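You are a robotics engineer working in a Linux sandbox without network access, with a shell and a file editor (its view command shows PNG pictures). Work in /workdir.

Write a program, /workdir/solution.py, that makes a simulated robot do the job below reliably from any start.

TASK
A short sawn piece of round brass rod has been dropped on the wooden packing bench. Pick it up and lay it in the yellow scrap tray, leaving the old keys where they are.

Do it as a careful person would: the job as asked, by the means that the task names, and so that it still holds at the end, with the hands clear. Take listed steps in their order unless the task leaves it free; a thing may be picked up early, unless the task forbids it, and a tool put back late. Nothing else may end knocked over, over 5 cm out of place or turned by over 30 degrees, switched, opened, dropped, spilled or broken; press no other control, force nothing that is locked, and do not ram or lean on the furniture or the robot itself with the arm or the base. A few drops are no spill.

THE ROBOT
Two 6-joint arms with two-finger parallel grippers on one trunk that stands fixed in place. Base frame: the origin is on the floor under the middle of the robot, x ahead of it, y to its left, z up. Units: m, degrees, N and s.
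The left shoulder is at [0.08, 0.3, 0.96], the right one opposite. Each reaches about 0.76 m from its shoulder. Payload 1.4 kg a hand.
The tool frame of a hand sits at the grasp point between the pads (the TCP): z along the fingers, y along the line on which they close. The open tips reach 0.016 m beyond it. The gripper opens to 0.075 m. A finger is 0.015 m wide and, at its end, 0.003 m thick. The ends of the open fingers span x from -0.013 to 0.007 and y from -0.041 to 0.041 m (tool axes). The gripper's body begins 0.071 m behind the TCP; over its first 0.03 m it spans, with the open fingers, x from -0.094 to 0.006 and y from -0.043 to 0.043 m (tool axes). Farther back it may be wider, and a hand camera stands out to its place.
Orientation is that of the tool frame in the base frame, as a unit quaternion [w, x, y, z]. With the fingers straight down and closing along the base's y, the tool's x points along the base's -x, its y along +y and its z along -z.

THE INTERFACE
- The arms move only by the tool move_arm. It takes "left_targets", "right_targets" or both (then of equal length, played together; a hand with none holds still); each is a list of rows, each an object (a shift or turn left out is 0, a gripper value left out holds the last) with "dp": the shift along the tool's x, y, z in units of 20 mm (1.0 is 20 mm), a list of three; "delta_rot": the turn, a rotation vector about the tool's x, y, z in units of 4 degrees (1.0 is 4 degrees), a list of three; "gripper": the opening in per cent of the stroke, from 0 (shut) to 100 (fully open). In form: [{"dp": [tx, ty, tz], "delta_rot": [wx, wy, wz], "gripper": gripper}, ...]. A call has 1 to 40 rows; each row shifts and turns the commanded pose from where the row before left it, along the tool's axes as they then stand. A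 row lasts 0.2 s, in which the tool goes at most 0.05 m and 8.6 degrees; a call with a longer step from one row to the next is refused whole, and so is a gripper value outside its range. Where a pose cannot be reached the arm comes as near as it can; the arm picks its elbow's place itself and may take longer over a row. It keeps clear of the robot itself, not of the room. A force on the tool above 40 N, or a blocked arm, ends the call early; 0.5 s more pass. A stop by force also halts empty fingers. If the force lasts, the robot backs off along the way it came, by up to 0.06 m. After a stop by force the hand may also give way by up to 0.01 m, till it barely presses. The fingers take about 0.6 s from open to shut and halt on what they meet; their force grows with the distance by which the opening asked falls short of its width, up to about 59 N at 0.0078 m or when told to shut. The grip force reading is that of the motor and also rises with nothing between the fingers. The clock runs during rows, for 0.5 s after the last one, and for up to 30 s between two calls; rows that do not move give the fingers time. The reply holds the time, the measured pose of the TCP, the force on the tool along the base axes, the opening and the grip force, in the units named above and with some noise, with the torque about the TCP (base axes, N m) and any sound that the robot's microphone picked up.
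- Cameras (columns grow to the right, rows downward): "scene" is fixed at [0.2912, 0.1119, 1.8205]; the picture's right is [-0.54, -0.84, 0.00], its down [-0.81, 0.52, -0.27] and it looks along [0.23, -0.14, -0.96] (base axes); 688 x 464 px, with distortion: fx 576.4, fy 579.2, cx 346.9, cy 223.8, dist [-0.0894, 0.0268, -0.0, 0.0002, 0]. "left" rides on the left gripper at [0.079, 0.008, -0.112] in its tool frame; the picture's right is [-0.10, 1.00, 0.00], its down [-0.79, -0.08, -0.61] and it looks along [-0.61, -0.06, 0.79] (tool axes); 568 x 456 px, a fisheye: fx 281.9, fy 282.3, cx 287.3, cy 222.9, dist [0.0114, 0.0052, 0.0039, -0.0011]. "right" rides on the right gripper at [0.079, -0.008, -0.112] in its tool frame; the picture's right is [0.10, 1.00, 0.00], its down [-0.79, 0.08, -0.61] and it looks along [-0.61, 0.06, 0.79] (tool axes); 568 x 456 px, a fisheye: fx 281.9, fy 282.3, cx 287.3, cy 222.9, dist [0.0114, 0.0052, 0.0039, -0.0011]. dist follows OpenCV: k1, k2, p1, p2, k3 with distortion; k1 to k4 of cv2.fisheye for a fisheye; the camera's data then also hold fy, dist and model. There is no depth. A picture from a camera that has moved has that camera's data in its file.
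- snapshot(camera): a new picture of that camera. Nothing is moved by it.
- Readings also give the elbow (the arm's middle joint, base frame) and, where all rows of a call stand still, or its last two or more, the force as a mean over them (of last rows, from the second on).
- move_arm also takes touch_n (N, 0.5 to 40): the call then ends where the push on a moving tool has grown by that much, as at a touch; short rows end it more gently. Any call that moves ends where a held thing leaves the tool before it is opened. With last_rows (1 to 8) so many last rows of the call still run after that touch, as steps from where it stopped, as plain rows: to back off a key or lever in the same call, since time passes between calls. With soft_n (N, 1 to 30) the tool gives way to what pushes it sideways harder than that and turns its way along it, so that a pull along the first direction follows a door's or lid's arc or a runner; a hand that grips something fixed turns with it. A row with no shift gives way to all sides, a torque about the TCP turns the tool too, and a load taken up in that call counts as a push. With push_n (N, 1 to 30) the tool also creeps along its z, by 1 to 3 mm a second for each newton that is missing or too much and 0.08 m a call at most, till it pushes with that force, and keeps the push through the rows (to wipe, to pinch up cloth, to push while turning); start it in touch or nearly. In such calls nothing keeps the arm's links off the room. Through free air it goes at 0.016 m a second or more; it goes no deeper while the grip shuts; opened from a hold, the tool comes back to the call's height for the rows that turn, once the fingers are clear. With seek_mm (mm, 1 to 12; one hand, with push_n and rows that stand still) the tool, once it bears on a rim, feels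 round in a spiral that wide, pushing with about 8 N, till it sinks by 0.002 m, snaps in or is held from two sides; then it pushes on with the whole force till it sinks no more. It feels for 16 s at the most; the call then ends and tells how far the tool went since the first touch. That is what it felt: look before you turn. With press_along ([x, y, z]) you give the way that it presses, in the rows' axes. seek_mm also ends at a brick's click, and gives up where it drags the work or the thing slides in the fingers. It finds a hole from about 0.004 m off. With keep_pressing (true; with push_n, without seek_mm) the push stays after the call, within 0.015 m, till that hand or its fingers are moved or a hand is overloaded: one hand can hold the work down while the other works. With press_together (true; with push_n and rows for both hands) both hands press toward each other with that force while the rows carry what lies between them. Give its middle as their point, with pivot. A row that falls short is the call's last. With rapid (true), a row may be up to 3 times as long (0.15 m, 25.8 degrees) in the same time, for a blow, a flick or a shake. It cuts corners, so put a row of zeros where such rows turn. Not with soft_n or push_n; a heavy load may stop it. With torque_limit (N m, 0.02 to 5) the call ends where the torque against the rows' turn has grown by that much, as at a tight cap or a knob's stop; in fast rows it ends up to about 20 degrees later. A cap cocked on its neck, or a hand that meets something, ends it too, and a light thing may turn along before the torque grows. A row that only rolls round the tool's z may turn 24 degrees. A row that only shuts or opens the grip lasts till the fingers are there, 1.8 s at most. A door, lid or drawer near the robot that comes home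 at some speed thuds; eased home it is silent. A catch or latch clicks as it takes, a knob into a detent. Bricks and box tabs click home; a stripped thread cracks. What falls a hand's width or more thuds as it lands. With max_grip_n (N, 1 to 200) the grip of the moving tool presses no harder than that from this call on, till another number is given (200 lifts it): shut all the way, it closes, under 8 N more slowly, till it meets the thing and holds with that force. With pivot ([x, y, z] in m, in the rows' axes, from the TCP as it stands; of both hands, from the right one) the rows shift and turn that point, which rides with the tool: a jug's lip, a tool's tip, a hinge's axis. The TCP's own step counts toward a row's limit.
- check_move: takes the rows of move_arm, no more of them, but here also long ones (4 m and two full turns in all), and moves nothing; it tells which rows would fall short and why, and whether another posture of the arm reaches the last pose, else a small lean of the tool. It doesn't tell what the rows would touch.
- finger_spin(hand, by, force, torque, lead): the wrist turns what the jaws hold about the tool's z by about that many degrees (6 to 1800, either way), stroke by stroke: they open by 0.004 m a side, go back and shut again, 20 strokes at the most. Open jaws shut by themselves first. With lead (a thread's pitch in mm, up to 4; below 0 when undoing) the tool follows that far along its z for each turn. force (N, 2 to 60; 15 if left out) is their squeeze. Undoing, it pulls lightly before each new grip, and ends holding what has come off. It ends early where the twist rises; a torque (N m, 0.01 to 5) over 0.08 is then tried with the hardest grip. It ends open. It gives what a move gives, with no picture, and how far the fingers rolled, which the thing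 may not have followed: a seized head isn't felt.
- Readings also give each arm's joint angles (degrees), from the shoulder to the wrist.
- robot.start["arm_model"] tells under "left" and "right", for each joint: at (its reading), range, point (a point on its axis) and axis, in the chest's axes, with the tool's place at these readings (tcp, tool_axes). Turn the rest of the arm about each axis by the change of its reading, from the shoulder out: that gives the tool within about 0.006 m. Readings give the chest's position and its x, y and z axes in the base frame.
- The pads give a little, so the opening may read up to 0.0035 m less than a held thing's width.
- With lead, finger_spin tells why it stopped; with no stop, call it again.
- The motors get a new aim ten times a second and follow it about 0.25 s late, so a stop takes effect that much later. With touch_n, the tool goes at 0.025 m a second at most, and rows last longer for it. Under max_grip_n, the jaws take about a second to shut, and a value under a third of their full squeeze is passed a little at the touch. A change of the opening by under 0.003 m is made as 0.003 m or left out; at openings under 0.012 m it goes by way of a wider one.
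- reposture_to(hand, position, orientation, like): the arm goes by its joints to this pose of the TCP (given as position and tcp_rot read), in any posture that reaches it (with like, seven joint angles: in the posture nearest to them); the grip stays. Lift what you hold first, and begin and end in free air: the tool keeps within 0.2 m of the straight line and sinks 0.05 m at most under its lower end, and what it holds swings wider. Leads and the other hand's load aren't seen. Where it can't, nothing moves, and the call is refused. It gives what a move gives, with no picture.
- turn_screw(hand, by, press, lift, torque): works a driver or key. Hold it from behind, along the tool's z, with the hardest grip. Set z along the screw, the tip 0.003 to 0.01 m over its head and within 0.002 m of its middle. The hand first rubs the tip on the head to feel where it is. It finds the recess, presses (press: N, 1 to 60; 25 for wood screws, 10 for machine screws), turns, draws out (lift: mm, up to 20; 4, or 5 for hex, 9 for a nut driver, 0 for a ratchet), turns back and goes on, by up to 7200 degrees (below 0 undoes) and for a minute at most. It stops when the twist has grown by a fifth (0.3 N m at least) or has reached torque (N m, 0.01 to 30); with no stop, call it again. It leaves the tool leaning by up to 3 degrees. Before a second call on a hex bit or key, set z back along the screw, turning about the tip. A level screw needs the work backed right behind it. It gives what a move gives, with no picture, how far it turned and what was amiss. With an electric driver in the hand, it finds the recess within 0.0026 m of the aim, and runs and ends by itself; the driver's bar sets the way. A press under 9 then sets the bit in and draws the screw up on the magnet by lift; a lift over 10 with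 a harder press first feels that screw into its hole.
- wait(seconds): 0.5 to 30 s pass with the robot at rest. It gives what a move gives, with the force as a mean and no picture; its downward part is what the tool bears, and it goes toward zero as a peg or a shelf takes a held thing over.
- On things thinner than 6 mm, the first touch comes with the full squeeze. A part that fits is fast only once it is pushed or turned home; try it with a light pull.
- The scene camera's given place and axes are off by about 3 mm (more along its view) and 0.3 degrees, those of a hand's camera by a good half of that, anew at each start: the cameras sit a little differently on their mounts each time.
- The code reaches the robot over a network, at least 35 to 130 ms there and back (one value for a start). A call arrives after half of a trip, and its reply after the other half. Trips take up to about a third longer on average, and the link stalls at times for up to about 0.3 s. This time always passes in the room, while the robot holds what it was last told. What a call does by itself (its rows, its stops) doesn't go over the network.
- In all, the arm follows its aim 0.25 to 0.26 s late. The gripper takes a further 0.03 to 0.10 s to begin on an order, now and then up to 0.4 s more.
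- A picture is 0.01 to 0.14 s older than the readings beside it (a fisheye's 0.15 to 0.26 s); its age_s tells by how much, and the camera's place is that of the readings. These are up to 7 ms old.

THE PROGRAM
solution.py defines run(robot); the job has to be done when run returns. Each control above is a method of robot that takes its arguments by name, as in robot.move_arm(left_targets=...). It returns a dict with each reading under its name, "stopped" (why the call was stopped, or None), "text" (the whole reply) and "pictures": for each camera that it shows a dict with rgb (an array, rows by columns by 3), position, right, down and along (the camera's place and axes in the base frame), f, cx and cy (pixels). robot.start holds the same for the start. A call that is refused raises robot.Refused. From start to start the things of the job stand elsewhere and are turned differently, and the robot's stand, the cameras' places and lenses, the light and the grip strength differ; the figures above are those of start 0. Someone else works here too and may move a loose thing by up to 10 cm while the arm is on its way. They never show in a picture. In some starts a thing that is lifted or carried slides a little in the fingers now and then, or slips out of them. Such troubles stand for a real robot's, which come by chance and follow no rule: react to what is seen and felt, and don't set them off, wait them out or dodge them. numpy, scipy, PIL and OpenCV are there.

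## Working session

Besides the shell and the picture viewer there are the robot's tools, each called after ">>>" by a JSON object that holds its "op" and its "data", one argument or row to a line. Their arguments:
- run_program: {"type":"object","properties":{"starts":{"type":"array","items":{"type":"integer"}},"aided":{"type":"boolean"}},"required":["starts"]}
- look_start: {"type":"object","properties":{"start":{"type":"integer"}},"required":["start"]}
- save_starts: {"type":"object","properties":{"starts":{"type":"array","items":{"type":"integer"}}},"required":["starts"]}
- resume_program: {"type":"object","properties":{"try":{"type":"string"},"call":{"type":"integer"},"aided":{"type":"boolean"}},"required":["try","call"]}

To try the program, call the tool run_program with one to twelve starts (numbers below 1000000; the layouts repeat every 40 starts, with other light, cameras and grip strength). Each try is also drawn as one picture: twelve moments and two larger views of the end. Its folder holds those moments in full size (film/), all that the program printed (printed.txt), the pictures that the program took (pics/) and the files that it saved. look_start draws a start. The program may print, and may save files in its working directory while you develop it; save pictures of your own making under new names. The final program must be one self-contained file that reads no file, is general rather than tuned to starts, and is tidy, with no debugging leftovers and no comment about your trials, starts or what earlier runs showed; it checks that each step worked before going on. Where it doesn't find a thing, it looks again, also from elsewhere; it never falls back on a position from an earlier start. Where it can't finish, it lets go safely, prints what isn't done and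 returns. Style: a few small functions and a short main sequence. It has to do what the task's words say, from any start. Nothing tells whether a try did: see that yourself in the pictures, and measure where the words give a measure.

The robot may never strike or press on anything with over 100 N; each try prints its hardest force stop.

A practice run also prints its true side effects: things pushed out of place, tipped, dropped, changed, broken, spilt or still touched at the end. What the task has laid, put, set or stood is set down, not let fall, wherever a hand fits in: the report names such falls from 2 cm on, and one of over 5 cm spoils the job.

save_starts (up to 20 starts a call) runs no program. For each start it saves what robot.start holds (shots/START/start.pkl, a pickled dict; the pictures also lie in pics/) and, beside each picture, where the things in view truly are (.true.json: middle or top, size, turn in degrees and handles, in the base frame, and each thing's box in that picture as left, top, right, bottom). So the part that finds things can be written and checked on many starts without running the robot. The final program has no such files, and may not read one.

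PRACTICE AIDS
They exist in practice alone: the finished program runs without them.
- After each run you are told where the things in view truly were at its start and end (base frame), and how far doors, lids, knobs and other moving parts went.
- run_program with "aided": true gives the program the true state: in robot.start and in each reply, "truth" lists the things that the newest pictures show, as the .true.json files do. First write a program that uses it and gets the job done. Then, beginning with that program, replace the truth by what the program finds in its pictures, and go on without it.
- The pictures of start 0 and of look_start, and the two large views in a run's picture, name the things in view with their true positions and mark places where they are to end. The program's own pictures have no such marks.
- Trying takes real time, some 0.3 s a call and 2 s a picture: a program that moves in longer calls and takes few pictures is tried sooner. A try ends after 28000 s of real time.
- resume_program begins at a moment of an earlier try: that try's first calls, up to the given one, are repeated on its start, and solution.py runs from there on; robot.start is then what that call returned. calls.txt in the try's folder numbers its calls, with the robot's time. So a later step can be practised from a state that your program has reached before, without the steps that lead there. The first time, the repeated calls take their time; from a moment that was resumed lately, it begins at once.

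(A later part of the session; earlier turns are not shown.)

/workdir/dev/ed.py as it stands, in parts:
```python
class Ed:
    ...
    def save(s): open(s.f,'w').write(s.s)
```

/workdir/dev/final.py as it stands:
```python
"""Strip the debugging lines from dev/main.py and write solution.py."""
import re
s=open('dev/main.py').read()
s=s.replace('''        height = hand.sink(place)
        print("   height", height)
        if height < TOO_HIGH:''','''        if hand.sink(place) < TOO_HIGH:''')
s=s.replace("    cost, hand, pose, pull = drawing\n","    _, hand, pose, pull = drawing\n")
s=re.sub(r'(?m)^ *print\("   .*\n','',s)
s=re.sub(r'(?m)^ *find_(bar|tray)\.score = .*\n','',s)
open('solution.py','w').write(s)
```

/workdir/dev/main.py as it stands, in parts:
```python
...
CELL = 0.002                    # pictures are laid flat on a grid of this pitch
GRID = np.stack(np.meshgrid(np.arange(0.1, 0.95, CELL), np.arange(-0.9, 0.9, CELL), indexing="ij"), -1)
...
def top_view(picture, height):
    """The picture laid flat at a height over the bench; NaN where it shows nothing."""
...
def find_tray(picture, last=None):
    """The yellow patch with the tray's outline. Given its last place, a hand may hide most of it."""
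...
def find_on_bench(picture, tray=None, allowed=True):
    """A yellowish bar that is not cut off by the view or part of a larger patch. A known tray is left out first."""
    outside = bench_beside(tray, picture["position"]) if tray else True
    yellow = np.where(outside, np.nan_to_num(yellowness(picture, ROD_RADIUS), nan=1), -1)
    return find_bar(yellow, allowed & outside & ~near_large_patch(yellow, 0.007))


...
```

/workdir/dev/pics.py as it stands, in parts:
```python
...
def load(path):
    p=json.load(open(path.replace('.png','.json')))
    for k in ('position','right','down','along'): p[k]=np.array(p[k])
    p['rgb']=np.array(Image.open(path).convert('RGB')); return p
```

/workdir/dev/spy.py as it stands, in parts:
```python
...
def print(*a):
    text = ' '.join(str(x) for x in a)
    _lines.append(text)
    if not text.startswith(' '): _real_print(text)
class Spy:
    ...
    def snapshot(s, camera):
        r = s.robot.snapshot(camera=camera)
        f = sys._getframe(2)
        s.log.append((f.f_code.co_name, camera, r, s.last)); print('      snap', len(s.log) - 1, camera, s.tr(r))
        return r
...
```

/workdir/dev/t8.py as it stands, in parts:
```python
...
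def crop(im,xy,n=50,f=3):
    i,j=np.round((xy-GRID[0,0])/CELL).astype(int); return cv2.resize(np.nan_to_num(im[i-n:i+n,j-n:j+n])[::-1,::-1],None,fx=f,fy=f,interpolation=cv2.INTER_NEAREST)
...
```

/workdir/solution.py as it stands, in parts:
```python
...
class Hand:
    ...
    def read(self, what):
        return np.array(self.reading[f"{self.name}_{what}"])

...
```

```bash
cd /workdir && python3 dev/final.py && cp solution.py dev/final_v3.py && awk 'length>120' solution.py; grep -n 'print\|\.score =\|truth\|open(' solution.py; python3 -m pyflakes solution.py 2>/dev/null; python3 -c "import ast;ast.parse(open('solution.py').read())"; wc -l solution.py; ls runs | grep -c 'start20[6-9]\|start21'
```

```text
728:                print("Done: the rod lies in the yellow tray.")
739:            print(f"Setback: {setback}.")
741:            print(f"Giving up: {impasse}.")
743:    print("Not done: the rod has not been seen lying in the yellow tray.")
743 solution.py
6
```

>>> {"op": "run_program", "data": {
  "starts": [2064,2065,2066,2067,2068,2069,2070,2071,2072,2073,2074,2075]
}}

```text
start 2064: the program ran to its end; ended at 142 s after 78 calls; force stops 0; side effects: none; picture: runs/043_start2064/film.png
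truly, at the start (base frame, m): plug follower middle [0.586, 0.24, 0.886], turned -63.0 degrees; brass scrap tray top [0.636, -0.063, 0.883], turned 23.0 degrees; shop rag middle [0.652, -0.451, 0.881], its own corners [[0.5, -0.335, 0.881], [0.533, -0.593, 0.881], [0.794, -0.563, 0.881], [0.762, -0.306, 0.883]], 100% lying open; polishing cloth middle [0.6, 0.551, 0.881], its own corners [[0.448, 0.627, 0.881], [0.449, 0.623, 0.883], [0.749, 0.623, 0.883], [0.749, 0.624, 0.881]], 52% lying open; brass scrap tray middle [0.636, -0.063, 0.895], turned 23.0 degrees; old key middle [0.77, -0.249, 0.881], turned -76.0 degrees; old key middle [0.77, 0.38, 0.881], turned -100.0 degrees; old key middle [0.82, -0.229, 0.881], turned -65.0 degrees; old key middle [0.82, 0.4, 0.881], turned -108.0 degrees
truly, at the end (base frame, m): plug follower middle [0.641, -0.056, 0.889], turned 28.0 degrees; brass scrap tray top [0.636, -0.063, 0.883], turned 23.0 degrees; shop rag middle [0.652, -0.451, 0.881], its own corners [[0.5, -0.335, 0.881], [0.533, -0.593, 0.881], [0.794, -0.563, 0.881], [0.762, -0.306, 0.883]], 100% lying open; polishing cloth middle [0.6, 0.551, 0.881], its own corners [[0.448, 0.627, 0.881], [0.449, 0.623, 0.883], [0.749, 0.623, 0.883], [0.749, 0.624, 0.881]], 52% lying open; brass scrap tray middle [0.636, -0.063, 0.895], turned 23.0 degrees
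Setback: a move of the left arm ended early (stopped in row 6 (left hand): the held thing left the tool; the commanded pose is now the measured one).
Setback: the left hand missed the rod or caught something else with it.
Done: the rod lies in the yellow tray.

start 2065: the program ran to its end; ended at 48 s after 27 calls; force stops 0; side effects: none; picture: runs/043_start2065/film.png
truly, at the start (base frame, m): plug follower middle [0.633, 0.135, 0.886], turned -21.0 degrees; brass scrap tray top [0.568, -0.082, 0.883], turned 48.0 degrees; brass scrap tray middle [0.568, -0.082, 0.895], turned 48.0 degrees; shop rag middle [0.702, -0.451, 0.881], its own corners [[0.55, -0.335, 0.881], [0.583, -0.593, 0.881], [0.844, -0.563, 0.881], [0.812, -0.306, 0.883]], 100% lying open; polishing cloth middle [0.65, 0.551, 0.881], its own corners [[0.498, 0.627, 0.881], [0.499, 0.623, 0.883], [0.799, 0.623, 0.883], [0.799, 0.624, 0.881]], 52% lying open; old key middle [0.82, -0.249, 0.881], turned -76.0 degrees; old key middle [0.82, 0.417, 0.881], turned -100.0 degrees
truly, at the end (base frame, m): plug follower middle [0.58, -0.11, 0.889], turned 45.0 degrees; brass scrap tray top [0.567, -0.081, 0.883], turned 48.0 degrees; brass scrap tray middle [0.567, -0.081, 0.895], turned 48.0 degrees; shop rag middle [0.702, -0.451, 0.881], its own corners [[0.55, -0.335, 0.881], [0.583, -0.593, 0.881], [0.844, -0.563, 0.881], [0.812, -0.306, 0.883]], 100% lying open; polishing cloth middle [0.65, 0.551, 0.881], its own corners [[0.498, 0.627, 0.881], [0.499, 0.623, 0.883], [0.799, 0.623, 0.883], [0.799, 0.624, 0.881]], 52% lying open
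Done: the rod lies in the yellow tray.

start 2066: the program ran to its end; ended at 74 s after 42 calls; force stops 0; side effects: none; picture: runs/043_start2066/film.png
truly, at the start (base frame, m): plug follower middle [0.508, 0.261, 0.886], turned -153.0 degrees; brass scrap tray top [0.585, -0.075, 0.883], turned 62.0 degrees; brass scrap tray middle [0.585, -0.075, 0.895], turned 62.0 degrees; shop rag middle [0.652, -0.451, 0.881], its own corners [[0.5, -0.335, 0.881], [0.533, -0.593, 0.881], [0.794, -0.563, 0.881], [0.762, -0.306, 0.883]], 100% lying open; polishing cloth middle [0.6, 0.551, 0.881], its own corners [[0.448, 0.627, 0.881], [0.449, 0.623, 0.883], [0.749, 0.623, 0.883], [0.749, 0.624, 0.881]], 52% lying open; old key middle [0.77, -0.249, 0.881], turned -76.0 degrees; old key middle [0.82, -0.229, 0.881], turned -65.0 degrees
truly, at the end (base frame, m): plug follower middle [0.586, -0.074, 0.889], turned -118.0 degrees; brass scrap tray top [0.585, -0.075, 0.883], turned 62.0 degrees; brass scrap tray middle [0.585, -0.075, 0.895], turned 62.0 degrees; shop rag middle [0.652, -0.451, 0.881], its own corners [[0.5, -0.335, 0.881], [0.533, -0.593, 0.881], [0.794, -0.563, 0.881], [0.762, -0.306, 0.883]], 100% lying open; polishing cloth middle [0.6, 0.551, 0.881], its own corners [[0.448, 0.627, 0.881], [0.449, 0.623, 0.883], [0.749, 0.623, 0.883], [0.749, 0.624, 0.881]], 52% lying open
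Setback: the left hand missed the rod or caught something else with it.
Done: the rod lies in the yellow tray.

start 2067: the program ran to its end; ended at 130 s after 64 calls; force stops 0; side effects: none; picture: runs/043_start2067/film.png
truly, at the start (base frame, m): plug follower middle [0.669, -0.015, 0.886], turned -136.0 degrees; brass scrap tray top [0.546, -0.133, 0.883], turned 92.0 degrees; brass scrap tray middle [0.546, -0.133, 0.895], turned 92.0 degrees; polishing cloth middle [0.6, 0.501, 0.881], its own corners [[0.448, 0.577, 0.881], [0.449, 0.573, 0.883], [0.749, 0.573, 0.883], [0.749, 0.574, 0.881]], 52% lying open; shop rag middle [0.652, -0.501, 0.881], its own corners [[0.5, -0.385, 0.881], [0.533, -0.643, 0.881], [0.794, -0.613, 0.881], [0.762, -0.356, 0.883]], 100% lying open; old key middle [0.77, -0.299, 0.881], turned -76.0 degrees; old key middle [0.82, -0.279, 0.881], turned -65.0 degrees
truly, at the end (base frame, m): plug follower middle [0.561, -0.119, 0.889], turned 84.0 degrees; brass scrap tray top [0.552, -0.139, 0.883], turned 92.0 degrees; brass scrap tray middle [0.552, -0.139, 0.895], turned 92.0 degrees; polishing cloth middle [0.6, 0.501, 0.881], its own corners [[0.448, 0.577, 0.881], [0.449, 0.573, 0.883], [0.749, 0.573, 0.883], [0.749, 0.574, 0.881]], 52% lying open; shop rag middle [0.652, -0.501, 0.881], its own corners [[0.5, -0.385, 0.881], [0.533, -0.643, 0.881], [0.794, -0.613, 0.881], [0.762, -0.356, 0.883]], 100% lying open
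Setback: a move of the right arm ended early (stopped in row 8 (right hand): the held thing left the tool; the commanded pose is now the measured one).
Setback: the right hand missed the rod or caught something else with it.
Done: the rod lies in the yellow tray.

start 2068: the program ran to its end; ended at 75 s after 43 calls; force stops 0; side effects: none; picture: runs/043_start2068/film.png
truly, at the start (base frame, m): plug follower middle [0.68, 0.213, 0.886], turned 148.0 degrees; brass scrap tray top [0.655, 0.041, 0.883], turned -53.0 degrees; shop rag middle [0.652, -0.401, 0.881], its own corners [[0.5, -0.285, 0.881], [0.533, -0.543, 0.881], [0.794, -0.513, 0.881], [0.762, -0.256, 0.883]], 100% lying open; old key middle [0.74, 0.381, 0.881], turned -100.0 degrees; polishing cloth middle [0.6, 0.601, 0.881], its own corners [[0.448, 0.677, 0.881], [0.449, 0.673, 0.883], [0.749, 0.673, 0.883], [0.749, 0.674, 0.881]], 52% lying open; brass scrap tray middle [0.655, 0.041, 0.895], turned -53.0 degrees; old key middle [0.77, -0.199, 0.881], turned -76.0 degrees; old key middle [0.79, 0.401, 0.881], turned -108.0 degrees; old key middle [0.82, -0.179, 0.881], turned -65.0 degrees
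truly, at the end (base frame, m): plug follower middle [0.669, 0.044, 0.889], turned 126.0 degrees; brass scrap tray top [0.655, 0.041, 0.883], turned -53.0 degrees; shop rag middle [0.652, -0.401, 0.881], its own corners [[0.5, -0.285, 0.881], [0.533, -0.543, 0.881], [0.794, -0.513, 0.881], [0.762, -0.256, 0.883]], 100% lying open; polishing cloth middle [0.6, 0.601, 0.881], its own corners [[0.448, 0.677, 0.881], [0.449, 0.673, 0.883], [0.749, 0.673, 0.883], [0.749, 0.674, 0.881]], 52% lying open; brass scrap tray middle [0.655, 0.041, 0.895], turned -53.0 degrees; old key middle [0.74, 0.381, 0.881], turned -100.0 degrees
Setback: a move of the left arm ended early (stopped in row 7 (left hand): the held thing left the tool; the commanded pose is now the measured one).
Done: the rod lies in the yellow tray.

start 2069: the program ran to its end; ended at 74 s after 41 calls; force stops 0; side effects: none; picture: runs/043_start2069/film.png
truly, at the start (base frame, m): plug follower middle [0.69, 0.045, 0.886], turned 32.0 degrees; brass scrap tray top [0.589, -0.117, 0.883], turned -162.0 degrees; brass scrap tray middle [0.589, -0.117, 0.895], turned -162.0 degrees; polishing cloth middle [0.65, 0.501, 0.881], its own corners [[0.498, 0.577, 0.881], [0.499, 0.573, 0.883], [0.799, 0.573, 0.883], [0.799, 0.574, 0.881]], 52% lying open; shop rag middle [0.702, -0.501, 0.881], its own corners [[0.55, -0.385, 0.881], [0.583, -0.643, 0.881], [0.844, -0.613, 0.881], [0.812, -0.356, 0.883]], 100% lying open; old key middle [0.777, 0.281, 0.881], turned -100.0 degrees; old key middle [0.82, -0.299, 0.881], turned -76.0 degrees; old key middle [0.827, 0.301, 0.881], turned -108.0 degrees
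truly, at the end (base frame, m): plug follower middle [0.593, -0.116, 0.889], turned 16.0 degrees; brass scrap tray top [0.589, -0.119, 0.883], turned -162.0 degrees; brass scrap tray middle [0.589, -0.119, 0.895], turned -162.0 degrees; polishing cloth middle [0.65, 0.501, 0.881], its own corners [[0.498, 0.577, 0.881], [0.499, 0.573, 0.883], [0.799, 0.573, 0.883], [0.799, 0.574, 0.881]], 52% lying open; shop rag middle [0.702, -0.501, 0.881], its own corners [[0.55, -0.385, 0.881], [0.583, -0.643, 0.881], [0.844, -0.613, 0.881], [0.812, -0.356, 0.883]], 100% lying open
Done: the rod lies in the yellow tray.

start 2070: the program ran to its end; ended at 53 s after 31 calls; force stops 0; side effects: none; picture: runs/043_start2070/film.png
truly, at the start (base frame, m): plug follower middle [0.688, 0.126, 0.886], turned 19.0 degrees; brass scrap tray top [0.546, -0.12, 0.883], turned -154.0 degrees; brass scrap tray middle [0.546, -0.12, 0.895], turned -154.0 degrees; polishing cloth middle [0.6, 0.501, 0.881], its own corners [[0.448, 0.577, 0.881], [0.449, 0.573, 0.883], [0.749, 0.573, 0.883], [0.749, 0.574, 0.881]], 52% lying open; shop rag middle [0.652, -0.501, 0.881], its own corners [[0.5, -0.385, 0.881], [0.533, -0.643, 0.881], [0.794, -0.613, 0.881], [0.762, -0.356, 0.883]], 100% lying open; old key middle [0.77, -0.299, 0.881], turned -76.0 degrees; old key middle [0.82, -0.279, 0.881], turned -65.0 degrees
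truly, at the end (base frame, m): plug follower middle [0.546, -0.151, 0.889], turned 18.0 degrees; brass scrap tray top [0.546, -0.12, 0.883], turned -154.0 degrees; brass scrap tray middle [0.546, -0.12, 0.895], turned -154.0 degrees; polishing cloth middle [0.6, 0.501, 0.881], its own corners [[0.448, 0.577, 0.881], [0.449, 0.573, 0.883], [0.749, 0.573, 0.883], [0.749, 0.574, 0.881]], 52% lying open; shop rag middle [0.652, -0.501, 0.881], its own corners [[0.5, -0.385, 0.881], [0.533, -0.643, 0.881], [0.794, -0.613, 0.881], [0.762, -0.356, 0.883]], 100% lying open
Done: the rod lies in the yellow tray.

start 2071: the program ran to its end; ended at 95 s after 56 calls; force stops 0; side effects: sort gold was pushed out of place; picture: runs/043_start2071/film.png
truly, at the start (base frame, m): plug follower middle [0.646, 0.083, 0.886], turned 75.0 degrees; brass scrap tray top [0.621, -0.147, 0.883], turned 74.0 degrees; brass scrap tray middle [0.621, -0.147, 0.895], turned 74.0 degrees; shop rag middle [0.702, -0.451, 0.881], its own corners [[0.55, -0.335, 0.881], [0.583, -0.593, 0.881], [0.844, -0.563, 0.881], [0.812, -0.306, 0.883]], 100% lying open; polishing cloth middle [0.65, 0.551, 0.881], its own corners [[0.498, 0.627, 0.881], [0.499, 0.623, 0.883], [0.799, 0.623, 0.883], [0.799, 0.624, 0.881]], 52% lying open; old key middle [0.82, -0.249, 0.881], turned -76.0 degrees
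truly, at the end (base frame, m): plug follower middle [0.652, -0.21, 0.889], turned -107.0 degrees; brass scrap tray top [0.639, -0.213, 0.883], turned 81.0 degrees; brass scrap tray middle [0.639, -0.213, 0.895], turned 81.0 degrees; shop rag middle [0.702, -0.451, 0.881], its own corners [[0.55, -0.335, 0.881], [0.583, -0.593, 0.881], [0.844, -0.563, 0.881], [0.812, -0.306, 0.883]], 100% lying open; polishing cloth middle [0.65, 0.551, 0.881], its own corners [[0.498, 0.627, 0.881], [0.499, 0.623, 0.883], [0.799, 0.623, 0.883], [0.799, 0.624, 0.881]], 52% lying open
Done: the rod lies in the yellow tray.

start 2072: the program ran to its end; ended at 48 s after 28 calls; force stops 0; side effects: none; picture: runs/043_start2072/film.png
truly, at the start (base frame, m): plug follower middle [0.51, 0.185, 0.886], turned 129.0 degrees; brass scrap tray top [0.572, 0.011, 0.883], turned 21.0 degrees; shop rag middle [0.652, -0.451, 0.881], its own corners [[0.5, -0.335, 0.881], [0.533, -0.593, 0.881], [0.794, -0.563, 0.881], [0.762, -0.306, 0.883]], 100% lying open; polishing cloth middle [0.6, 0.551, 0.881], its own corners [[0.448, 0.627, 0.881], [0.449, 0.623, 0.883], [0.749, 0.623, 0.883], [0.749, 0.624, 0.881]], 52% lying open; brass scrap tray middle [0.572, 0.011, 0.895], turned 21.0 degrees; old key middle [0.77, -0.249, 0.881], turned -76.0 degrees; old key middle [0.77, 0.277, 0.881], turned -100.0 degrees; old key middle [0.82, 0.297, 0.881], turned -108.0 degrees; old key middle [0.82, -0.229, 0.881], turned -65.0 degrees
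truly, at the end (base frame, m): plug follower middle [0.577, 0.009, 0.889], turned -152.0 degrees; brass scrap tray top [0.575, 0.012, 0.883], turned 22.0 degrees; shop rag middle [0.652, -0.451, 0.881], its own corners [[0.5, -0.335, 0.881], [0.533, -0.593, 0.881], [0.794, -0.563, 0.881], [0.762, -0.306, 0.883]], 100% lying open; polishing cloth middle [0.6, 0.551, 0.881], its own corners [[0.448, 0.627, 0.881], [0.449, 0.623, 0.883], [0.749, 0.623, 0.883], [0.749, 0.624, 0.881]], 52% lying open; brass scrap tray middle [0.575, 0.012, 0.895], turned 22.0 degrees
Done: the rod lies in the yellow tray.

start 2073: the program ran to its end; ended at 47 s after 27 calls; force stops 0; side effects: none; picture: runs/043_start2073/film.png
truly, at the start (base frame, m): plug follower middle [0.68, 0.186, 0.886], turned 4.0 degrees; brass scrap tray top [0.568, -0.058, 0.883], turned 40.0 degrees; polishing cloth middle [0.6, 0.501, 0.881], its own corners [[0.448, 0.577, 0.881], [0.449, 0.573, 0.883], [0.749, 0.573, 0.883], [0.749, 0.574, 0.881]], 52% lying open; brass scrap tray middle [0.568, -0.058, 0.895], turned 40.0 degrees; shop rag middle [0.652, -0.501, 0.881], its own corners [[0.5, -0.385, 0.881], [0.533, -0.643, 0.881], [0.794, -0.613, 0.881], [0.762, -0.356, 0.883]], 100% lying open; old key middle [0.77, -0.299, 0.881], turned -76.0 degrees; old key middle [0.77, 0.319, 0.881], turned -100.0 degrees; old key middle [0.82, -0.279, 0.881], turned -65.0 degrees; old key middle [0.82, 0.339, 0.881], turned -108.0 degrees
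truly, at the end (base frame, m): plug follower middle [0.583, -0.076, 0.889], turned 37.0 degrees; brass scrap tray top [0.578, -0.064, 0.883], turned 41.0 degrees; polishing cloth middle [0.6, 0.501, 0.881], its own corners [[0.448, 0.577, 0.881], [0.449, 0.573, 0.883], [0.749, 0.573, 0.883], [0.749, 0.574, 0.881]], 52% lying open; brass scrap tray middle [0.578, -0.064, 0.895], turned 41.0 degrees; shop rag middle [0.652, -0.501, 0.881], its own corners [[0.5, -0.385, 0.881], [0.533, -0.643, 0.881], [0.794, -0.613, 0.881], [0.762, -0.356, 0.883]], 100% lying open
Done: the rod lies in the yellow tray.

start 2074: the program ran to its end; ended at 47 s after 27 calls; force stops 0; side effects: none; picture: runs/043_start2074/film.png
truly, at the start (base frame, m): plug follower middle [0.571, 0.271, 0.886], turned 128.0 degrees; brass scrap tray top [0.587, 0.035, 0.883], turned 145.0 degrees; shop rag middle [0.652, -0.401, 0.881], its own corners [[0.5, -0.285, 0.881], [0.533, -0.543, 0.881], [0.794, -0.513, 0.881], [0.762, -0.256, 0.883]], 100% lying open; brass scrap tray middle [0.587, 0.035, 0.895], turned 145.0 degrees; polishing cloth middle [0.6, 0.601, 0.881], its own corners [[0.448, 0.677, 0.881], [0.449, 0.673, 0.883], [0.749, 0.673, 0.883], [0.749, 0.674, 0.881]], 52% lying open; old key middle [0.77, -0.199, 0.881], turned -76.0 degrees; old key middle [0.82, -0.179, 0.881], turned -65.0 degrees; old key middle [0.836, 0.381, 0.881], turned -100.0 degrees
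truly, at the end (base frame, m): plug follower middle [0.593, 0.039, 0.889], turned 146.0 degrees; brass scrap tray top [0.593, 0.037, 0.883], turned 145.0 degrees; shop rag middle [0.652, -0.401, 0.881], its own corners [[0.5, -0.285, 0.881], [0.533, -0.543, 0.881], [0.794, -0.513, 0.881], [0.762, -0.256, 0.883]], 100% lying open; brass scrap tray middle [0.593, 0.037, 0.895], turned 145.0 degrees; polishing cloth middle [0.6, 0.601, 0.881], its own corners [[0.448, 0.677, 0.881], [0.449, 0.673, 0.883], [0.749, 0.673, 0.883], [0.749, 0.674, 0.881]], 52% lying open
Done: the rod lies in the yellow tray.

start 2075: the program ran to its end; ended at 47 s after 27 calls; force stops 0; side effects: none; picture: runs/043_start2075/film.png
truly, at the start (base frame, m): plug follower middle [0.543, 0.111, 0.886], turned -15.0 degrees; brass scrap tray top [0.63, -0.096, 0.883], turned 133.0 degrees; brass scrap tray middle [0.63, -0.096, 0.895], turned 133.0 degrees; shop rag middle [0.702, -0.401, 0.881], its own corners [[0.55, -0.285, 0.881], [0.583, -0.543, 0.881], [0.844, -0.513, 0.881], [0.812, -0.256, 0.883]], 100% lying open; old key middle [0.75, 0.381, 0.881], turned -100.0 degrees; polishing cloth middle [0.65, 0.601, 0.881], its own corners [[0.498, 0.677, 0.881], [0.499, 0.673, 0.883], [0.799, 0.673, 0.883], [0.799, 0.674, 0.881]], 52% lying open; old key middle [0.8, 0.401, 0.881], turned -108.0 degrees; old key middle [0.82, -0.199, 0.881], turned -76.0 degrees
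truly, at the end (base frame, m): plug follower middle [0.636, -0.084, 0.889], turned -40.0 degrees; brass scrap tray top [0.63, -0.096, 0.883], turned 133.0 degrees; brass scrap tray middle [0.63, -0.096, 0.895], turned 133.0 degrees; shop rag middle [0.702, -0.401, 0.881], its own corners [[0.55, -0.285, 0.881], [0.583, -0.543, 0.881], [0.844, -0.513, 0.881], [0.812, -0.256, 0.883]], 100% lying open
Done: the rod lies in the yellow tray.
```

```bash
cd /workdir && cat runs/043_start2071/calls.txt | tr '\n' ';'; echo; ls runs/043_start2071/pics/*.png runs/043_start2071/film; cat dev/pics.py
```

```text
1 1.4 s move_arm;2 2.9 s move_arm;3 4.2 s move_arm;4 5.6 s move_arm;5 5.6 s snapshot;6 10.2 s move_arm;7 14.4 s move_arm;8 14.4 s snapshot;9 14.6 s snapshot;10 17.4 s move_arm;11 18.6 s move_arm;12 19.9 s move_arm;13 21.0 s move_arm;14 22.2 s move_arm;15 25.9 s move_arm;16 28.7 s move_arm;17 32.7 s move_arm;18 33.5 s move_arm;19 33.5 s snapshot;20 36.5 s move_arm;21 37.9 s move_arm;22 38.6 s move_arm;23 39.6 s move_arm;24 40.7 s move_arm;25 43.1 s move_arm;26 43.8 s move_arm;27 48.0 s move_arm;28 48.0 s snapshot;29 53.1 s move_arm;30 56.6 s move_arm;31 56.7 s snapshot;32 56.9 s snapshot;33 59.7 s move_arm;34 60.8 s move_arm;35 62.0 s move_arm;36 63.1 s move_arm;37 64.3 s move_arm;38 65.0 s move_arm;39 67.7 s move_arm;40 70.4 s move_arm;41 73.7 s move_arm;42 74.5 s move_arm;43 74.5 s snapshot;44 78.1 s move_arm;45 79.1 s move_arm;46 79.1 s snapshot;47 82.3 s move_arm;48 83.5 s move_arm;49 84.6 s move_arm;50 85.4 s move_arm;51 86.3 s move_arm;52 87.5 s move_arm;53 90.1 s move_arm;54 90.9 s move_arm;55 95.3 s move_arm;56 95.3 s snapshot;
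runs/043_start2071/pics/000_left.png
runs/043_start2071/pics/000_right.png
runs/043_start2071/pics/000_scene.png
runs/043_start2071/pics/006_scene.png
runs/043_start2071/pics/010_left.png
runs/043_start2071/pics/011_scene.png
runs/043_start2071/pics/024_scene.png
runs/043_start2071/pics/035_scene.png
runs/043_start2071/pics/039_right.png
runs/043_start2071/pics/040_scene.png
runs/043_start2071/pics/054_scene.png
runs/043_start2071/pics/057_scene.png
runs/043_start2071/pics/070_scene.png

runs/043_start2071/film:
00_0s.png
01_6s.png
02_15s.png
03_26s.png
04_34s.png
05_44s.png
06_57s.png
07_68s.png
08_74s.png
09_85s.png
10_95s.png
11_95s.png
import json,glob,numpy as np
from PIL import Image
def load(path):
    p=json.load(open(path.replace('.png','.json')))
    for k in ('position','right','down','along'): p[k]=np.array(p[k])
    p['rgb']=np.array(Image.open(path).convert('RGB')); return p
```

View /workdir/runs/043_start2071/film.png

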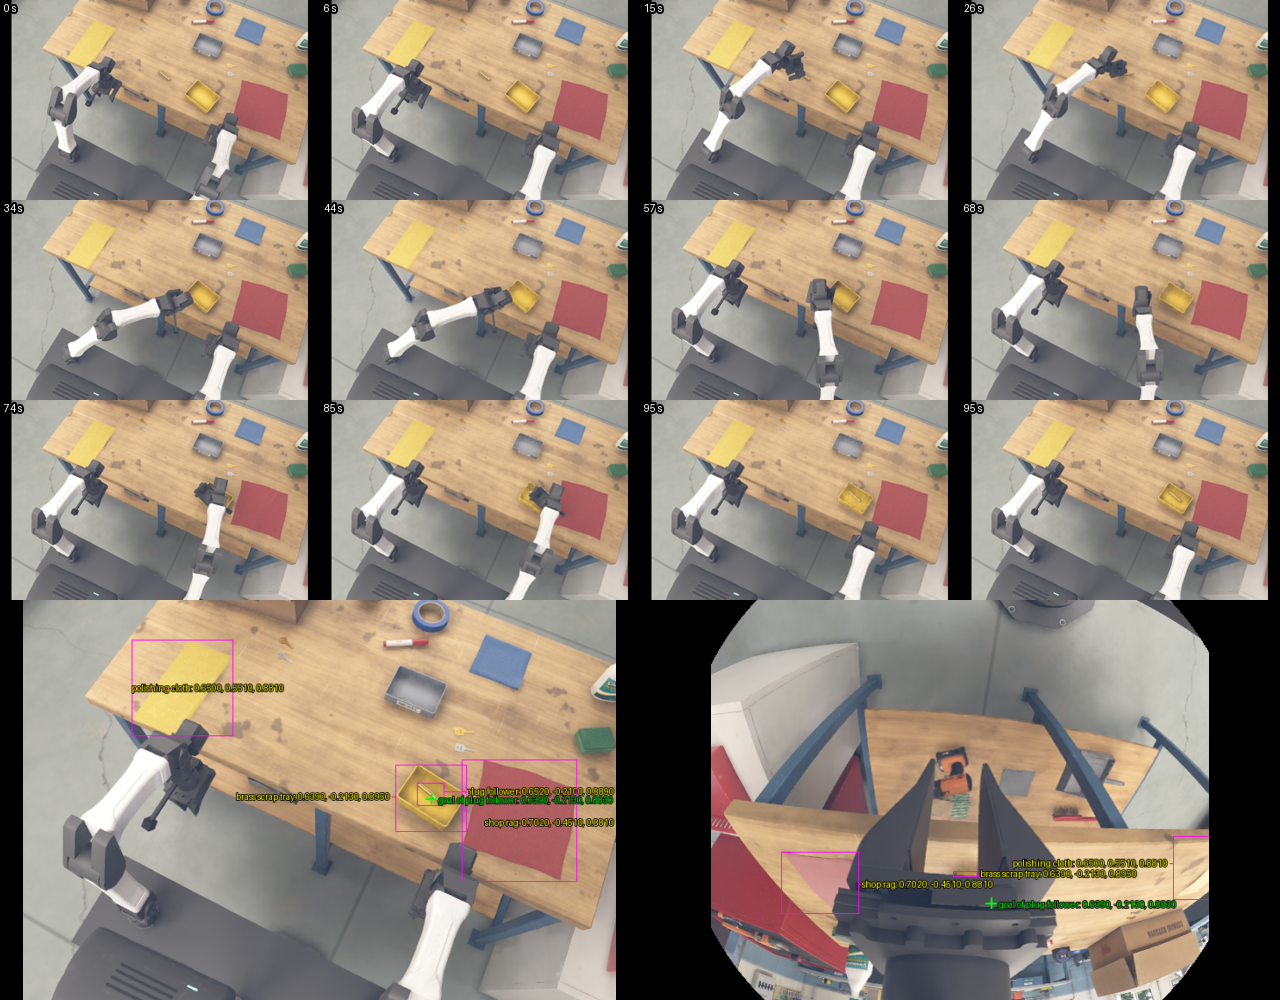

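```bash
cd /workdir && cat > dev/t45.py <<'E'
import sys,glob,json
from main import *
from pics import load
from PIL import Image
def proj(p,P):
    d=P-np.array(p['position']); x,y,z=(d@np.array(p[a]) for a in('right','down','along')); k=p['dist']; o=np.hypot(x,y)+1e-9; s=o/z
    r=s*np.polyval([k[4],k[1],k[0],1],s**2); return p['cx']+p['f']*r*x/o,p['cy']+p['fy']*r*y/o
run=sys.argv[1]; out=[]; tray=None
for f in sorted(glob.glob(f'runs/{run}/pics/*_scene.png'))[1:]:
    p=load(f); t=find_tray(p,tray); tray=t or tray; print(f[-13:],t,round(find_tray.score,2),find_on_bench(p,tray))
    u,v=proj(p,np.array([float(sys.argv[2]),float(sys.argv[3]),.88])); W=100
    out.append(np.array(Image.fromarray(p['rgb']).crop((int(u)-W,int(v)-W,int(u)+W,int(v)+W)).resize((400,400),Image.BICUBIC)))
while len(out)%4: out.append(out[0]*0)
Image.fromarray(np.vstack([np.hstack(out[i:i+4]) for i in range(0,len(out),4)])).save('dev/o45.png')
E
OMP_NUM_THREADS=1 python3 dev/t45.py 043_start2071 0.62 -0.1; python3 -c "
from PIL import Image
import numpy as np
a=[np.array(Image.open('/workdir/runs/043_start2071/film/%s.png'%n).convert('RGB').crop((280,100,520,300)).resize((720,600),Image.BICUBIC)) for n in ('05_44s','06_57s','07_68s','08_74s')]
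Image.fromarray(np.vstack([np.hstack(a[:2]),np.hstack(a[2:])])).save('/workdir/dev/o46.png')"
```

```text
006_scene.png Thing(xy=array([ 0.62, -0.14]), heading=75, score=0) 0.95 Thing(xy=array([0.64391667, 0.09075   ]), heading=75, score=np.float32(0.0655525))
011_scene.png Thing(xy=array([ 0.62, -0.14]), heading=75, score=0) 0.96 None
024_scene.png Thing(xy=array([ 0.622, -0.142]), heading=72, score=0) 0.89 None
035_scene.png Thing(xy=array([ 0.62, -0.14]), heading=75, score=0) 0.94 Thing(xy=array([ 0.54463636, -0.05018182]), heading=25, score=np.float32(0.11251354))
040_scene.png Thing(xy=array([ 0.62 , -0.142]), heading=75, score=0) 0.74 None
054_scene.png Thing(xy=array([ 0.642, -0.21 ]), heading=84, score=0) -0.04 None
057_scene.png Thing(xy=array([ 0.638, -0.208]), heading=78, score=0) 0.45 None
070_scene.png Thing(xy=array([ 0.638, -0.208]), heading=81, score=0) 0.92 None
```

View /workdir/dev/o45.png

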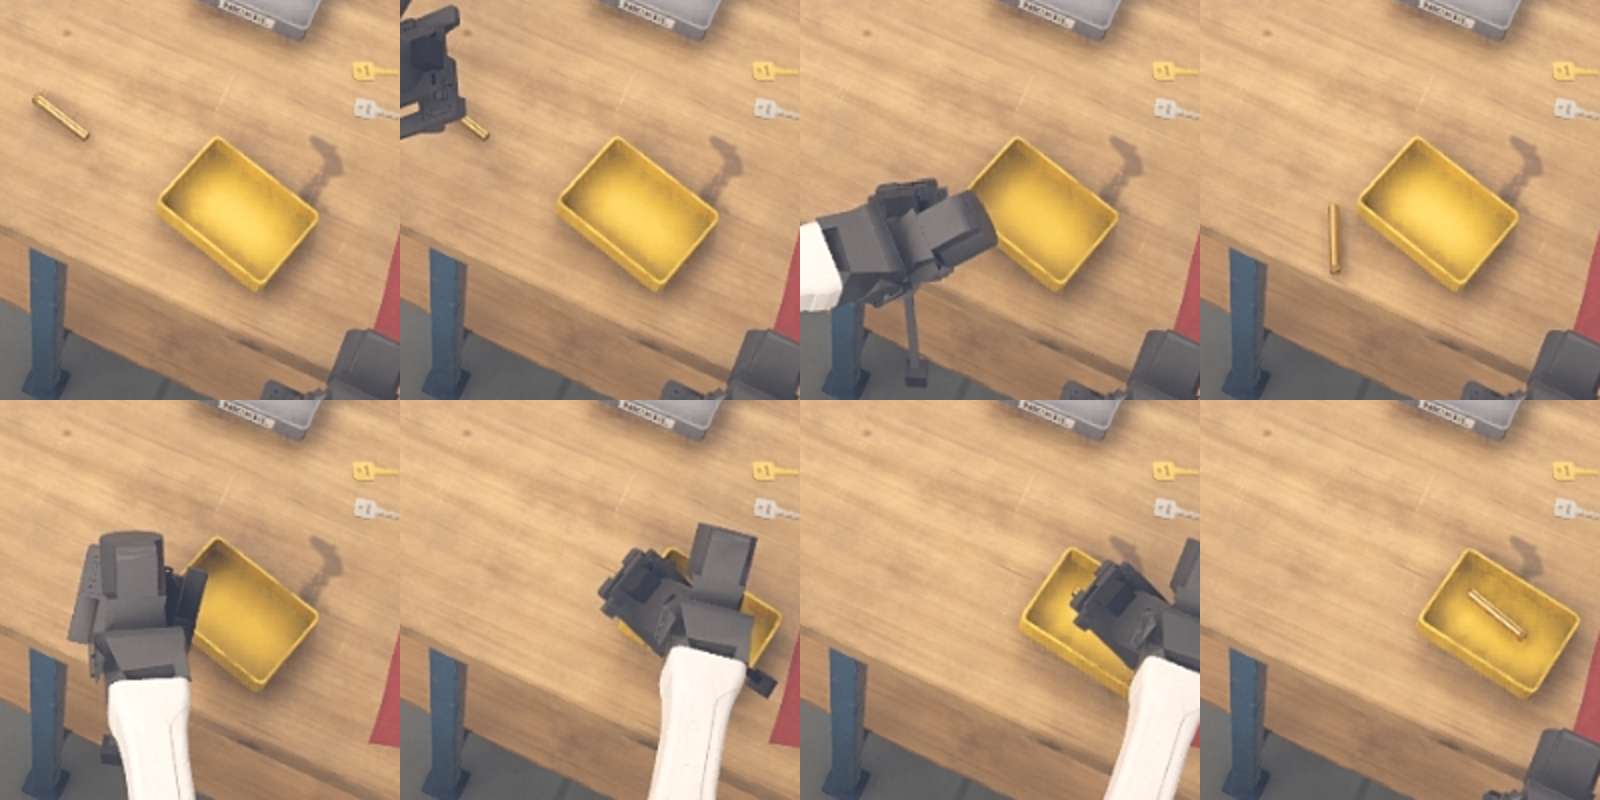

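View /workdir/dev/o46.png

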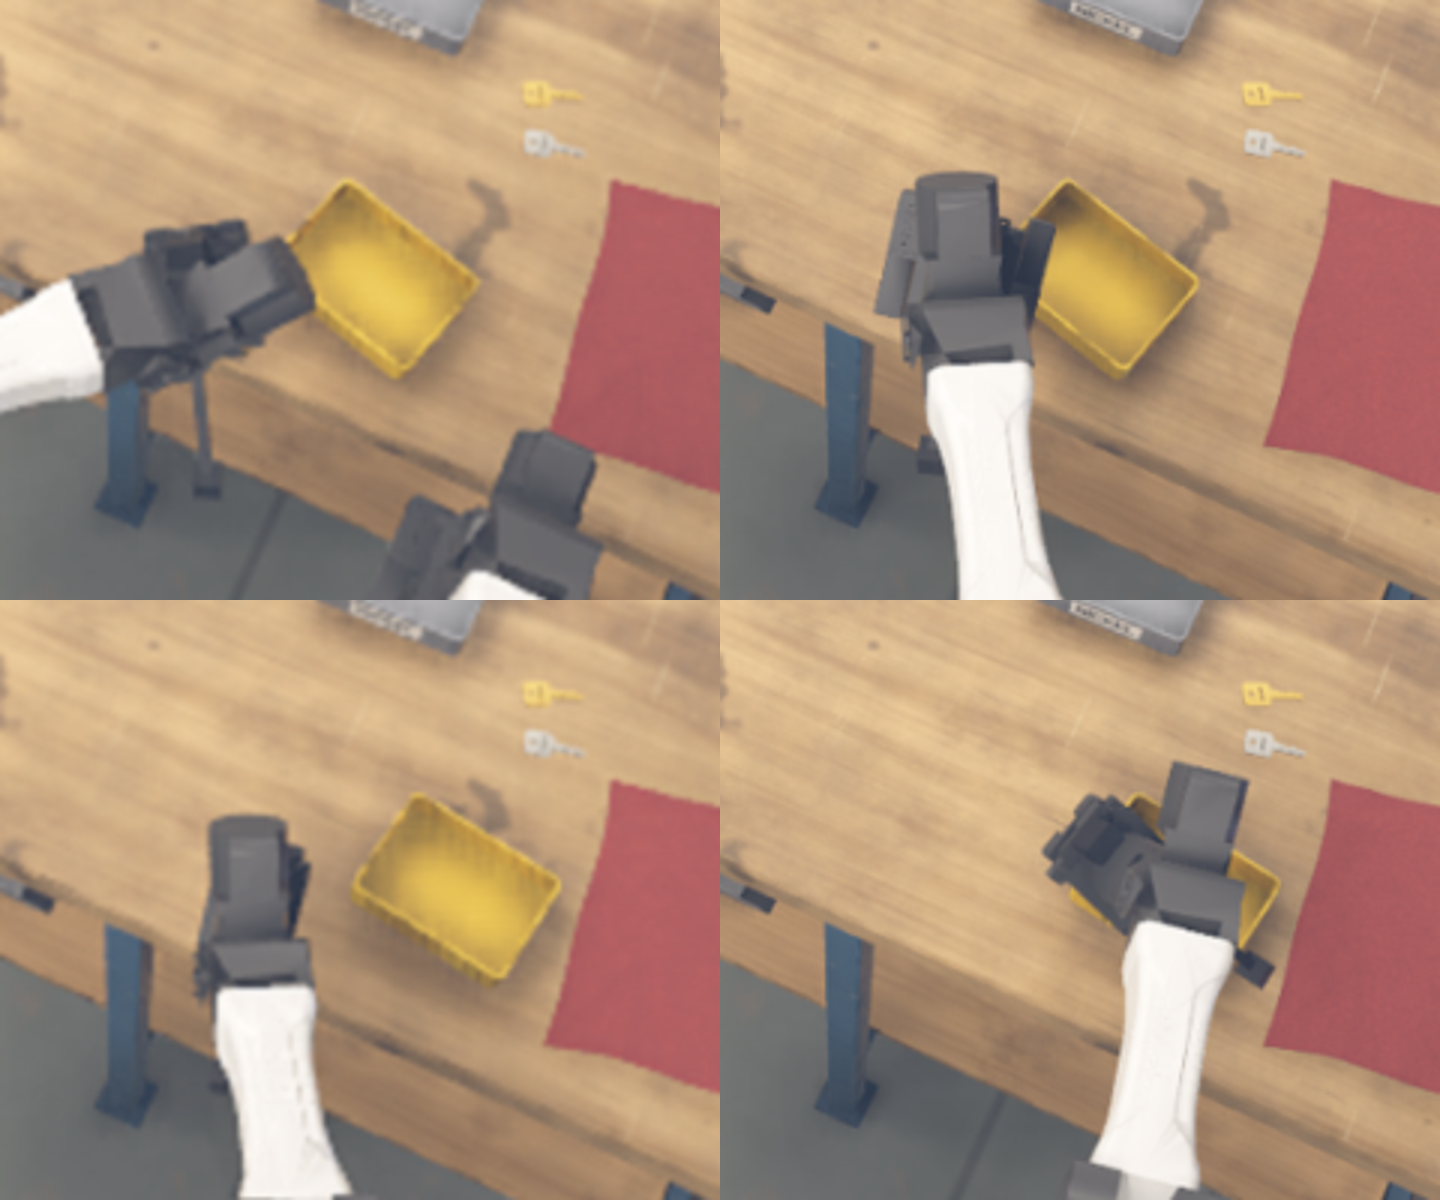

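```bash
cd /workdir && cat > solution.py <<'E'
def run(robot):
    s = robot.start
    print(s["t"], s["right_position"], s["right_tcp_rot"], s["right_wrist_force"], s["right_gripper_width"])
    r = robot.snapshot(camera="scene")
    robot.snapshot(camera="right")
    print([(t["name"], t["centre"], t["yaw"], t.get("tilt")) for t in r["truth"] if "centre" in t and t["name"] in ("plug follower", "brass scrap tray")])
E
```

```text
(no output)
```

>>> {"op": "resume_program", "data": {
  "try": "043_start2071",
  "call": 34,
  "aided": true
}}

```text
start 2071: the program ran to its end; ended at 61 s after 2 calls; force stops 0; side effects: none; picture: runs/044_start2071/film.png
truly, at the start (base frame, m): plug follower middle [0.646, 0.083, 0.886], turned 75.0 degrees; brass scrap tray top [0.621, -0.147, 0.883], turned 74.0 degrees; brass scrap tray middle [0.621, -0.147, 0.895], turned 74.0 degrees; shop rag middle [0.702, -0.451, 0.881], its own corners [[0.55, -0.335, 0.881], [0.583, -0.593, 0.881], [0.844, -0.563, 0.881], [0.812, -0.306, 0.883]], 100% lying open; polishing cloth middle [0.65, 0.551, 0.881], its own corners [[0.498, 0.627, 0.881], [0.499, 0.623, 0.883], [0.799, 0.623, 0.883], [0.799, 0.624, 0.881]], 52% lying open; old key middle [0.82, -0.249, 0.881], turned -76.0 degrees
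truly, at the end (base frame, m): plug follower middle [0.546, -0.056, 0.886], turned -154.0 degrees; brass scrap tray top [0.621, -0.147, 0.883], turned 74.0 degrees; brass scrap tray middle [0.621, -0.147, 0.895], turned 74.0 degrees; old key middle [0.82, -0.249, 0.881], turned -76.0 degrees; old key middle [0.87, -0.229, 0.881], turned -65.0 degrees; nickel scrap tray middle [0.92, -0.06, 0.895], turned -90.0 degrees; polishing cloth middle [0.65, 0.551, 0.881], its own corners [[0.498, 0.627, 0.881], [0.499, 0.623, 0.883], [0.799, 0.623, 0.883], [0.799, 0.624, 0.881]], 52% lying open; shop rag middle [0.702, -0.451, 0.881], its own corners [[0.55, -0.335, 0.881], [0.583, -0.593, 0.881], [0.844, -0.563, 0.881], [0.812, -0.306, 0.883]], 100% lying open
60.8 [0.5305, -0.0647, 0.9221] [0.301, -0.103, 0.947, 0.032] [0.7, 0.5, 1.4] 0.07
[('plug follower', [0.546, -0.056, 0.886], -154.0, 0), ('brass scrap tray', [0.621, -0.147, 0.895], 74.0, 0)]
```

>>> {"op": "resume_program", "data": {
  "try": "043_start2071",
  "call": 36,
  "aided": true
}}

```text
start 2071: the program ran to its end; ended at 63 s after 2 calls; force stops 0; side effects: none; picture: runs/045_start2071/film.png
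truly, at the start (base frame, m): plug follower middle [0.646, 0.083, 0.886], turned 75.0 degrees; brass scrap tray top [0.621, -0.147, 0.883], turned 74.0 degrees; brass scrap tray middle [0.621, -0.147, 0.895], turned 74.0 degrees; shop rag middle [0.702, -0.451, 0.881], its own corners [[0.55, -0.335, 0.881], [0.583, -0.593, 0.881], [0.844, -0.563, 0.881], [0.812, -0.306, 0.883]], 100% lying open; polishing cloth middle [0.65, 0.551, 0.881], its own corners [[0.498, 0.627, 0.881], [0.499, 0.623, 0.883], [0.799, 0.623, 0.883], [0.799, 0.624, 0.881]], 52% lying open; old key middle [0.82, -0.249, 0.881], turned -76.0 degrees
truly, at the end (base frame, m): plug follower middle [0.546, -0.056, 0.886], turned -154.0 degrees; brass scrap tray top [0.621, -0.147, 0.883], turned 74.0 degrees; brass scrap tray middle [0.621, -0.147, 0.895], turned 74.0 degrees; old key middle [0.82, -0.249, 0.881], turned -76.0 degrees; old key middle [0.87, -0.229, 0.881], turned -65.0 degrees; nickel scrap tray middle [0.92, -0.06, 0.895], turned -90.0 degrees; shop rag middle [0.702, -0.451, 0.881], its own corners [[0.55, -0.335, 0.881], [0.583, -0.593, 0.881], [0.844, -0.563, 0.881], [0.812, -0.306, 0.883]], 100% lying open; polishing cloth middle [0.65, 0.551, 0.881], its own corners [[0.498, 0.627, 0.881], [0.499, 0.623, 0.883], [0.799, 0.623, 0.883], [0.799, 0.624, 0.881]], 52% lying open
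63.1 [0.5313, -0.0652, 0.8927] [0.304, -0.103, 0.947, 0.033] [-1.5, -1.5, 1.8] 0.07
[('plug follower', [0.546, -0.056, 0.886], -154.0, 0), ('brass scrap tray', [0.621, -0.147, 0.895], 74.0, 0)]
```

>>> {"op": "resume_program", "data": {
  "try": "043_start2071",
  "call": 38,
  "aided": true
}}

```text
start 2071: the program ran to its end; ended at 65 s after 2 calls; force stops 0; side effects: none; picture: runs/046_start2071/film.png
truly, at the start (base frame, m): plug follower middle [0.646, 0.083, 0.886], turned 75.0 degrees; brass scrap tray top [0.621, -0.147, 0.883], turned 74.0 degrees; brass scrap tray middle [0.621, -0.147, 0.895], turned 74.0 degrees; shop rag middle [0.702, -0.451, 0.881], its own corners [[0.55, -0.335, 0.881], [0.583, -0.593, 0.881], [0.844, -0.563, 0.881], [0.812, -0.306, 0.883]], 100% lying open; polishing cloth middle [0.65, 0.551, 0.881], its own corners [[0.498, 0.627, 0.881], [0.499, 0.623, 0.883], [0.799, 0.623, 0.883], [0.799, 0.624, 0.881]], 52% lying open; old key middle [0.82, -0.249, 0.881], turned -76.0 degrees
truly, at the end (base frame, m): plug follower middle [0.546, -0.056, 0.886], turned -154.0 degrees; brass scrap tray top [0.621, -0.147, 0.883], turned 74.0 degrees; brass scrap tray middle [0.621, -0.147, 0.895], turned 74.0 degrees; old key middle [0.82, -0.249, 0.881], turned -76.0 degrees; old key middle [0.87, -0.229, 0.881], turned -65.0 degrees; nickel scrap tray middle [0.92, -0.06, 0.895], turned -90.0 degrees; shop rag middle [0.702, -0.451, 0.881], its own corners [[0.55, -0.335, 0.881], [0.583, -0.593, 0.881], [0.844, -0.563, 0.881], [0.812, -0.306, 0.883]], 100% lying open; polishing cloth middle [0.65, 0.551, 0.881], its own corners [[0.498, 0.627, 0.881], [0.499, 0.623, 0.883], [0.799, 0.623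, 0.883], [0.799, 0.624, 0.881]], 52% lying open
65.0 [0.532, -0.0656, 0.8905] [0.308, -0.101, 0.945, 0.031] [0.6, 1.5, 8.7] 0.07
[('plug follower', [0.546, -0.056, 0.886], -154.0, 0), ('brass scrap tray', [0.621, -0.147, 0.895], 74.0, 0)]
```

>>> {"op": "resume_program", "data": {
  "try": "043_start2071",
  "call": 39,
  "aided": true
}}

```text
start 2071: the program ran to its end; ended at 68 s after 2 calls; force stops 0; side effects: sort gold was pushed out of place; plug follower is still touched; picture: runs/047_start2071/film.png
truly, at the start (base frame, m): plug follower middle [0.646, 0.083, 0.886], turned 75.0 degrees; brass scrap tray top [0.621, -0.147, 0.883], turned 74.0 degrees; brass scrap tray middle [0.621, -0.147, 0.895], turned 74.0 degrees; shop rag middle [0.702, -0.451, 0.881], its own corners [[0.55, -0.335, 0.881], [0.583, -0.593, 0.881], [0.844, -0.563, 0.881], [0.812, -0.306, 0.883]], 100% lying open; polishing cloth middle [0.65, 0.551, 0.881], its own corners [[0.498, 0.627, 0.881], [0.499, 0.623, 0.883], [0.799, 0.623, 0.883], [0.799, 0.624, 0.881]], 52% lying open; old key middle [0.82, -0.249, 0.881], turned -76.0 degrees
truly, at the end (base frame, m): plug follower middle [0.553, -0.06, 0.887], turned -168.0 degrees; brass scrap tray top [0.643, -0.215, 0.883], turned 81.0 degrees; brass scrap tray middle [0.643, -0.215, 0.895], turned 81.0 degrees; old key middle [0.82, -0.249, 0.881], turned -76.0 degrees; old key middle [0.87, -0.229, 0.881], turned -65.0 degrees; nickel scrap tray middle [0.92, -0.06, 0.895], turned -90.0 degrees; shop rag middle [0.702, -0.451, 0.881], its own corners [[0.55, -0.335, 0.881], [0.583, -0.593, 0.881], [0.844, -0.563, 0.881], [0.812, -0.306, 0.883]], 100% lying open; polishing cloth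 middle [0.65, 0.551, 0.881], its own corners [[0.498, 0.627, 0.881], [0.499, 0.623, 0.883], [0.799, 0.623, 0.883], [0.799, 0.624, 0.881]], 52% lying open
67.7 [0.5374, -0.0674, 0.8895] [0.322, -0.101, 0.941, 0.032] [-2.3, -1.0, 5.0] 0.0113
[('plug follower', [0.553, -0.06, 0.887], -168.0, 1), ('brass scrap tray', [0.643, -0.215, 0.895], 81.0, 0)]
```

```bash
cd /workdir && cp dev/final_v3.py solution.py && cat > dev/t47.py <<'E'
# front edge: profile of the brightness step along x, for all first overviews
import sys,glob,json,re,pickle
from multiprocessing import Pool
from main import *
from pics import load
EDGE={}
for i in range(40):
    cl=[x for x in json.load(open(f'shots/{i}/pics/000_scene.true.json'))['things'] if x['name']=='polishing cloth']
    if cl: EDGE[i]=round(cl[0]['centre'][0]-0.15,3)
def job(f):
    cv2.setNumThreads(1)
    s=int(re.search(r'start(\d+)',f).group(1)); p=load(f)
    v=np.log(top_view(p,0)+8)
    return s,f,np.float16(v[100:280,250:650]),p['position']
if __name__=='__main__':
    F={}
    for f in sorted(glob.glob('runs/*/pics/006_scene.png')): F[int(re.search(r'start(\d+)',f).group(1))]=f
    R=Pool(2).map(job,list(F.values()))
    pickle.dump((EDGE,R),open('/tmp/edges.pkl','wb')); print(len(R),len(EDGE),sorted(set(EDGE.values())),[i for i in range(40) if i not in EDGE])
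E
OMP_NUM_THREADS=1 python3 dev/t47.py && cat > dev/t48.py <<'E'
import pickle
from main import *
from PIL import Image,ImageDraw
EDGE,R=pickle.load(open('/tmp/edges.pkl','rb'))
X=GRID[100:280,0,0]
R=[r for r in R if r[0]%40 in EDGE]
R.sort(key=lambda r:r[3][0]-EDGE[r[0]%40])
out=[]
for s,f,v,pos in R[:6]+R[len(R)//2:len(R)//2+3]+R[-3:]:
    v=np.float32(v); im=Image.fromarray(np.uint8(np.clip(np.nan_to_num(np.exp(v)-8),0,255))); d=ImageDraw.Draw(im)
    step=np.nanmedian(v[3:]-v[:-3],axis=1)[:,2]
    d.line([(200+300*a,i+1.5) for i,a in enumerate(np.nan_to_num(step))],fill='blue'); r=(EDGE[s%40]-X[0])/CELL; d.line([(0,r),(20,r)],fill='red'); d.text((300,160),f'{s} cam x {pos[0]:.2f}',fill='black')
    out.append(np.array(im))
Image.fromarray(np.vstack([np.hstack(out[i:i+3]) for i in range(0,12,3)])).save('dev/o48.png')
E
OMP_NUM_THREADS=1 python3 dev/t48.py 2>&1 | tail -3
```

```text
164 40 [-0.115, 0.45, 0.5] []
```

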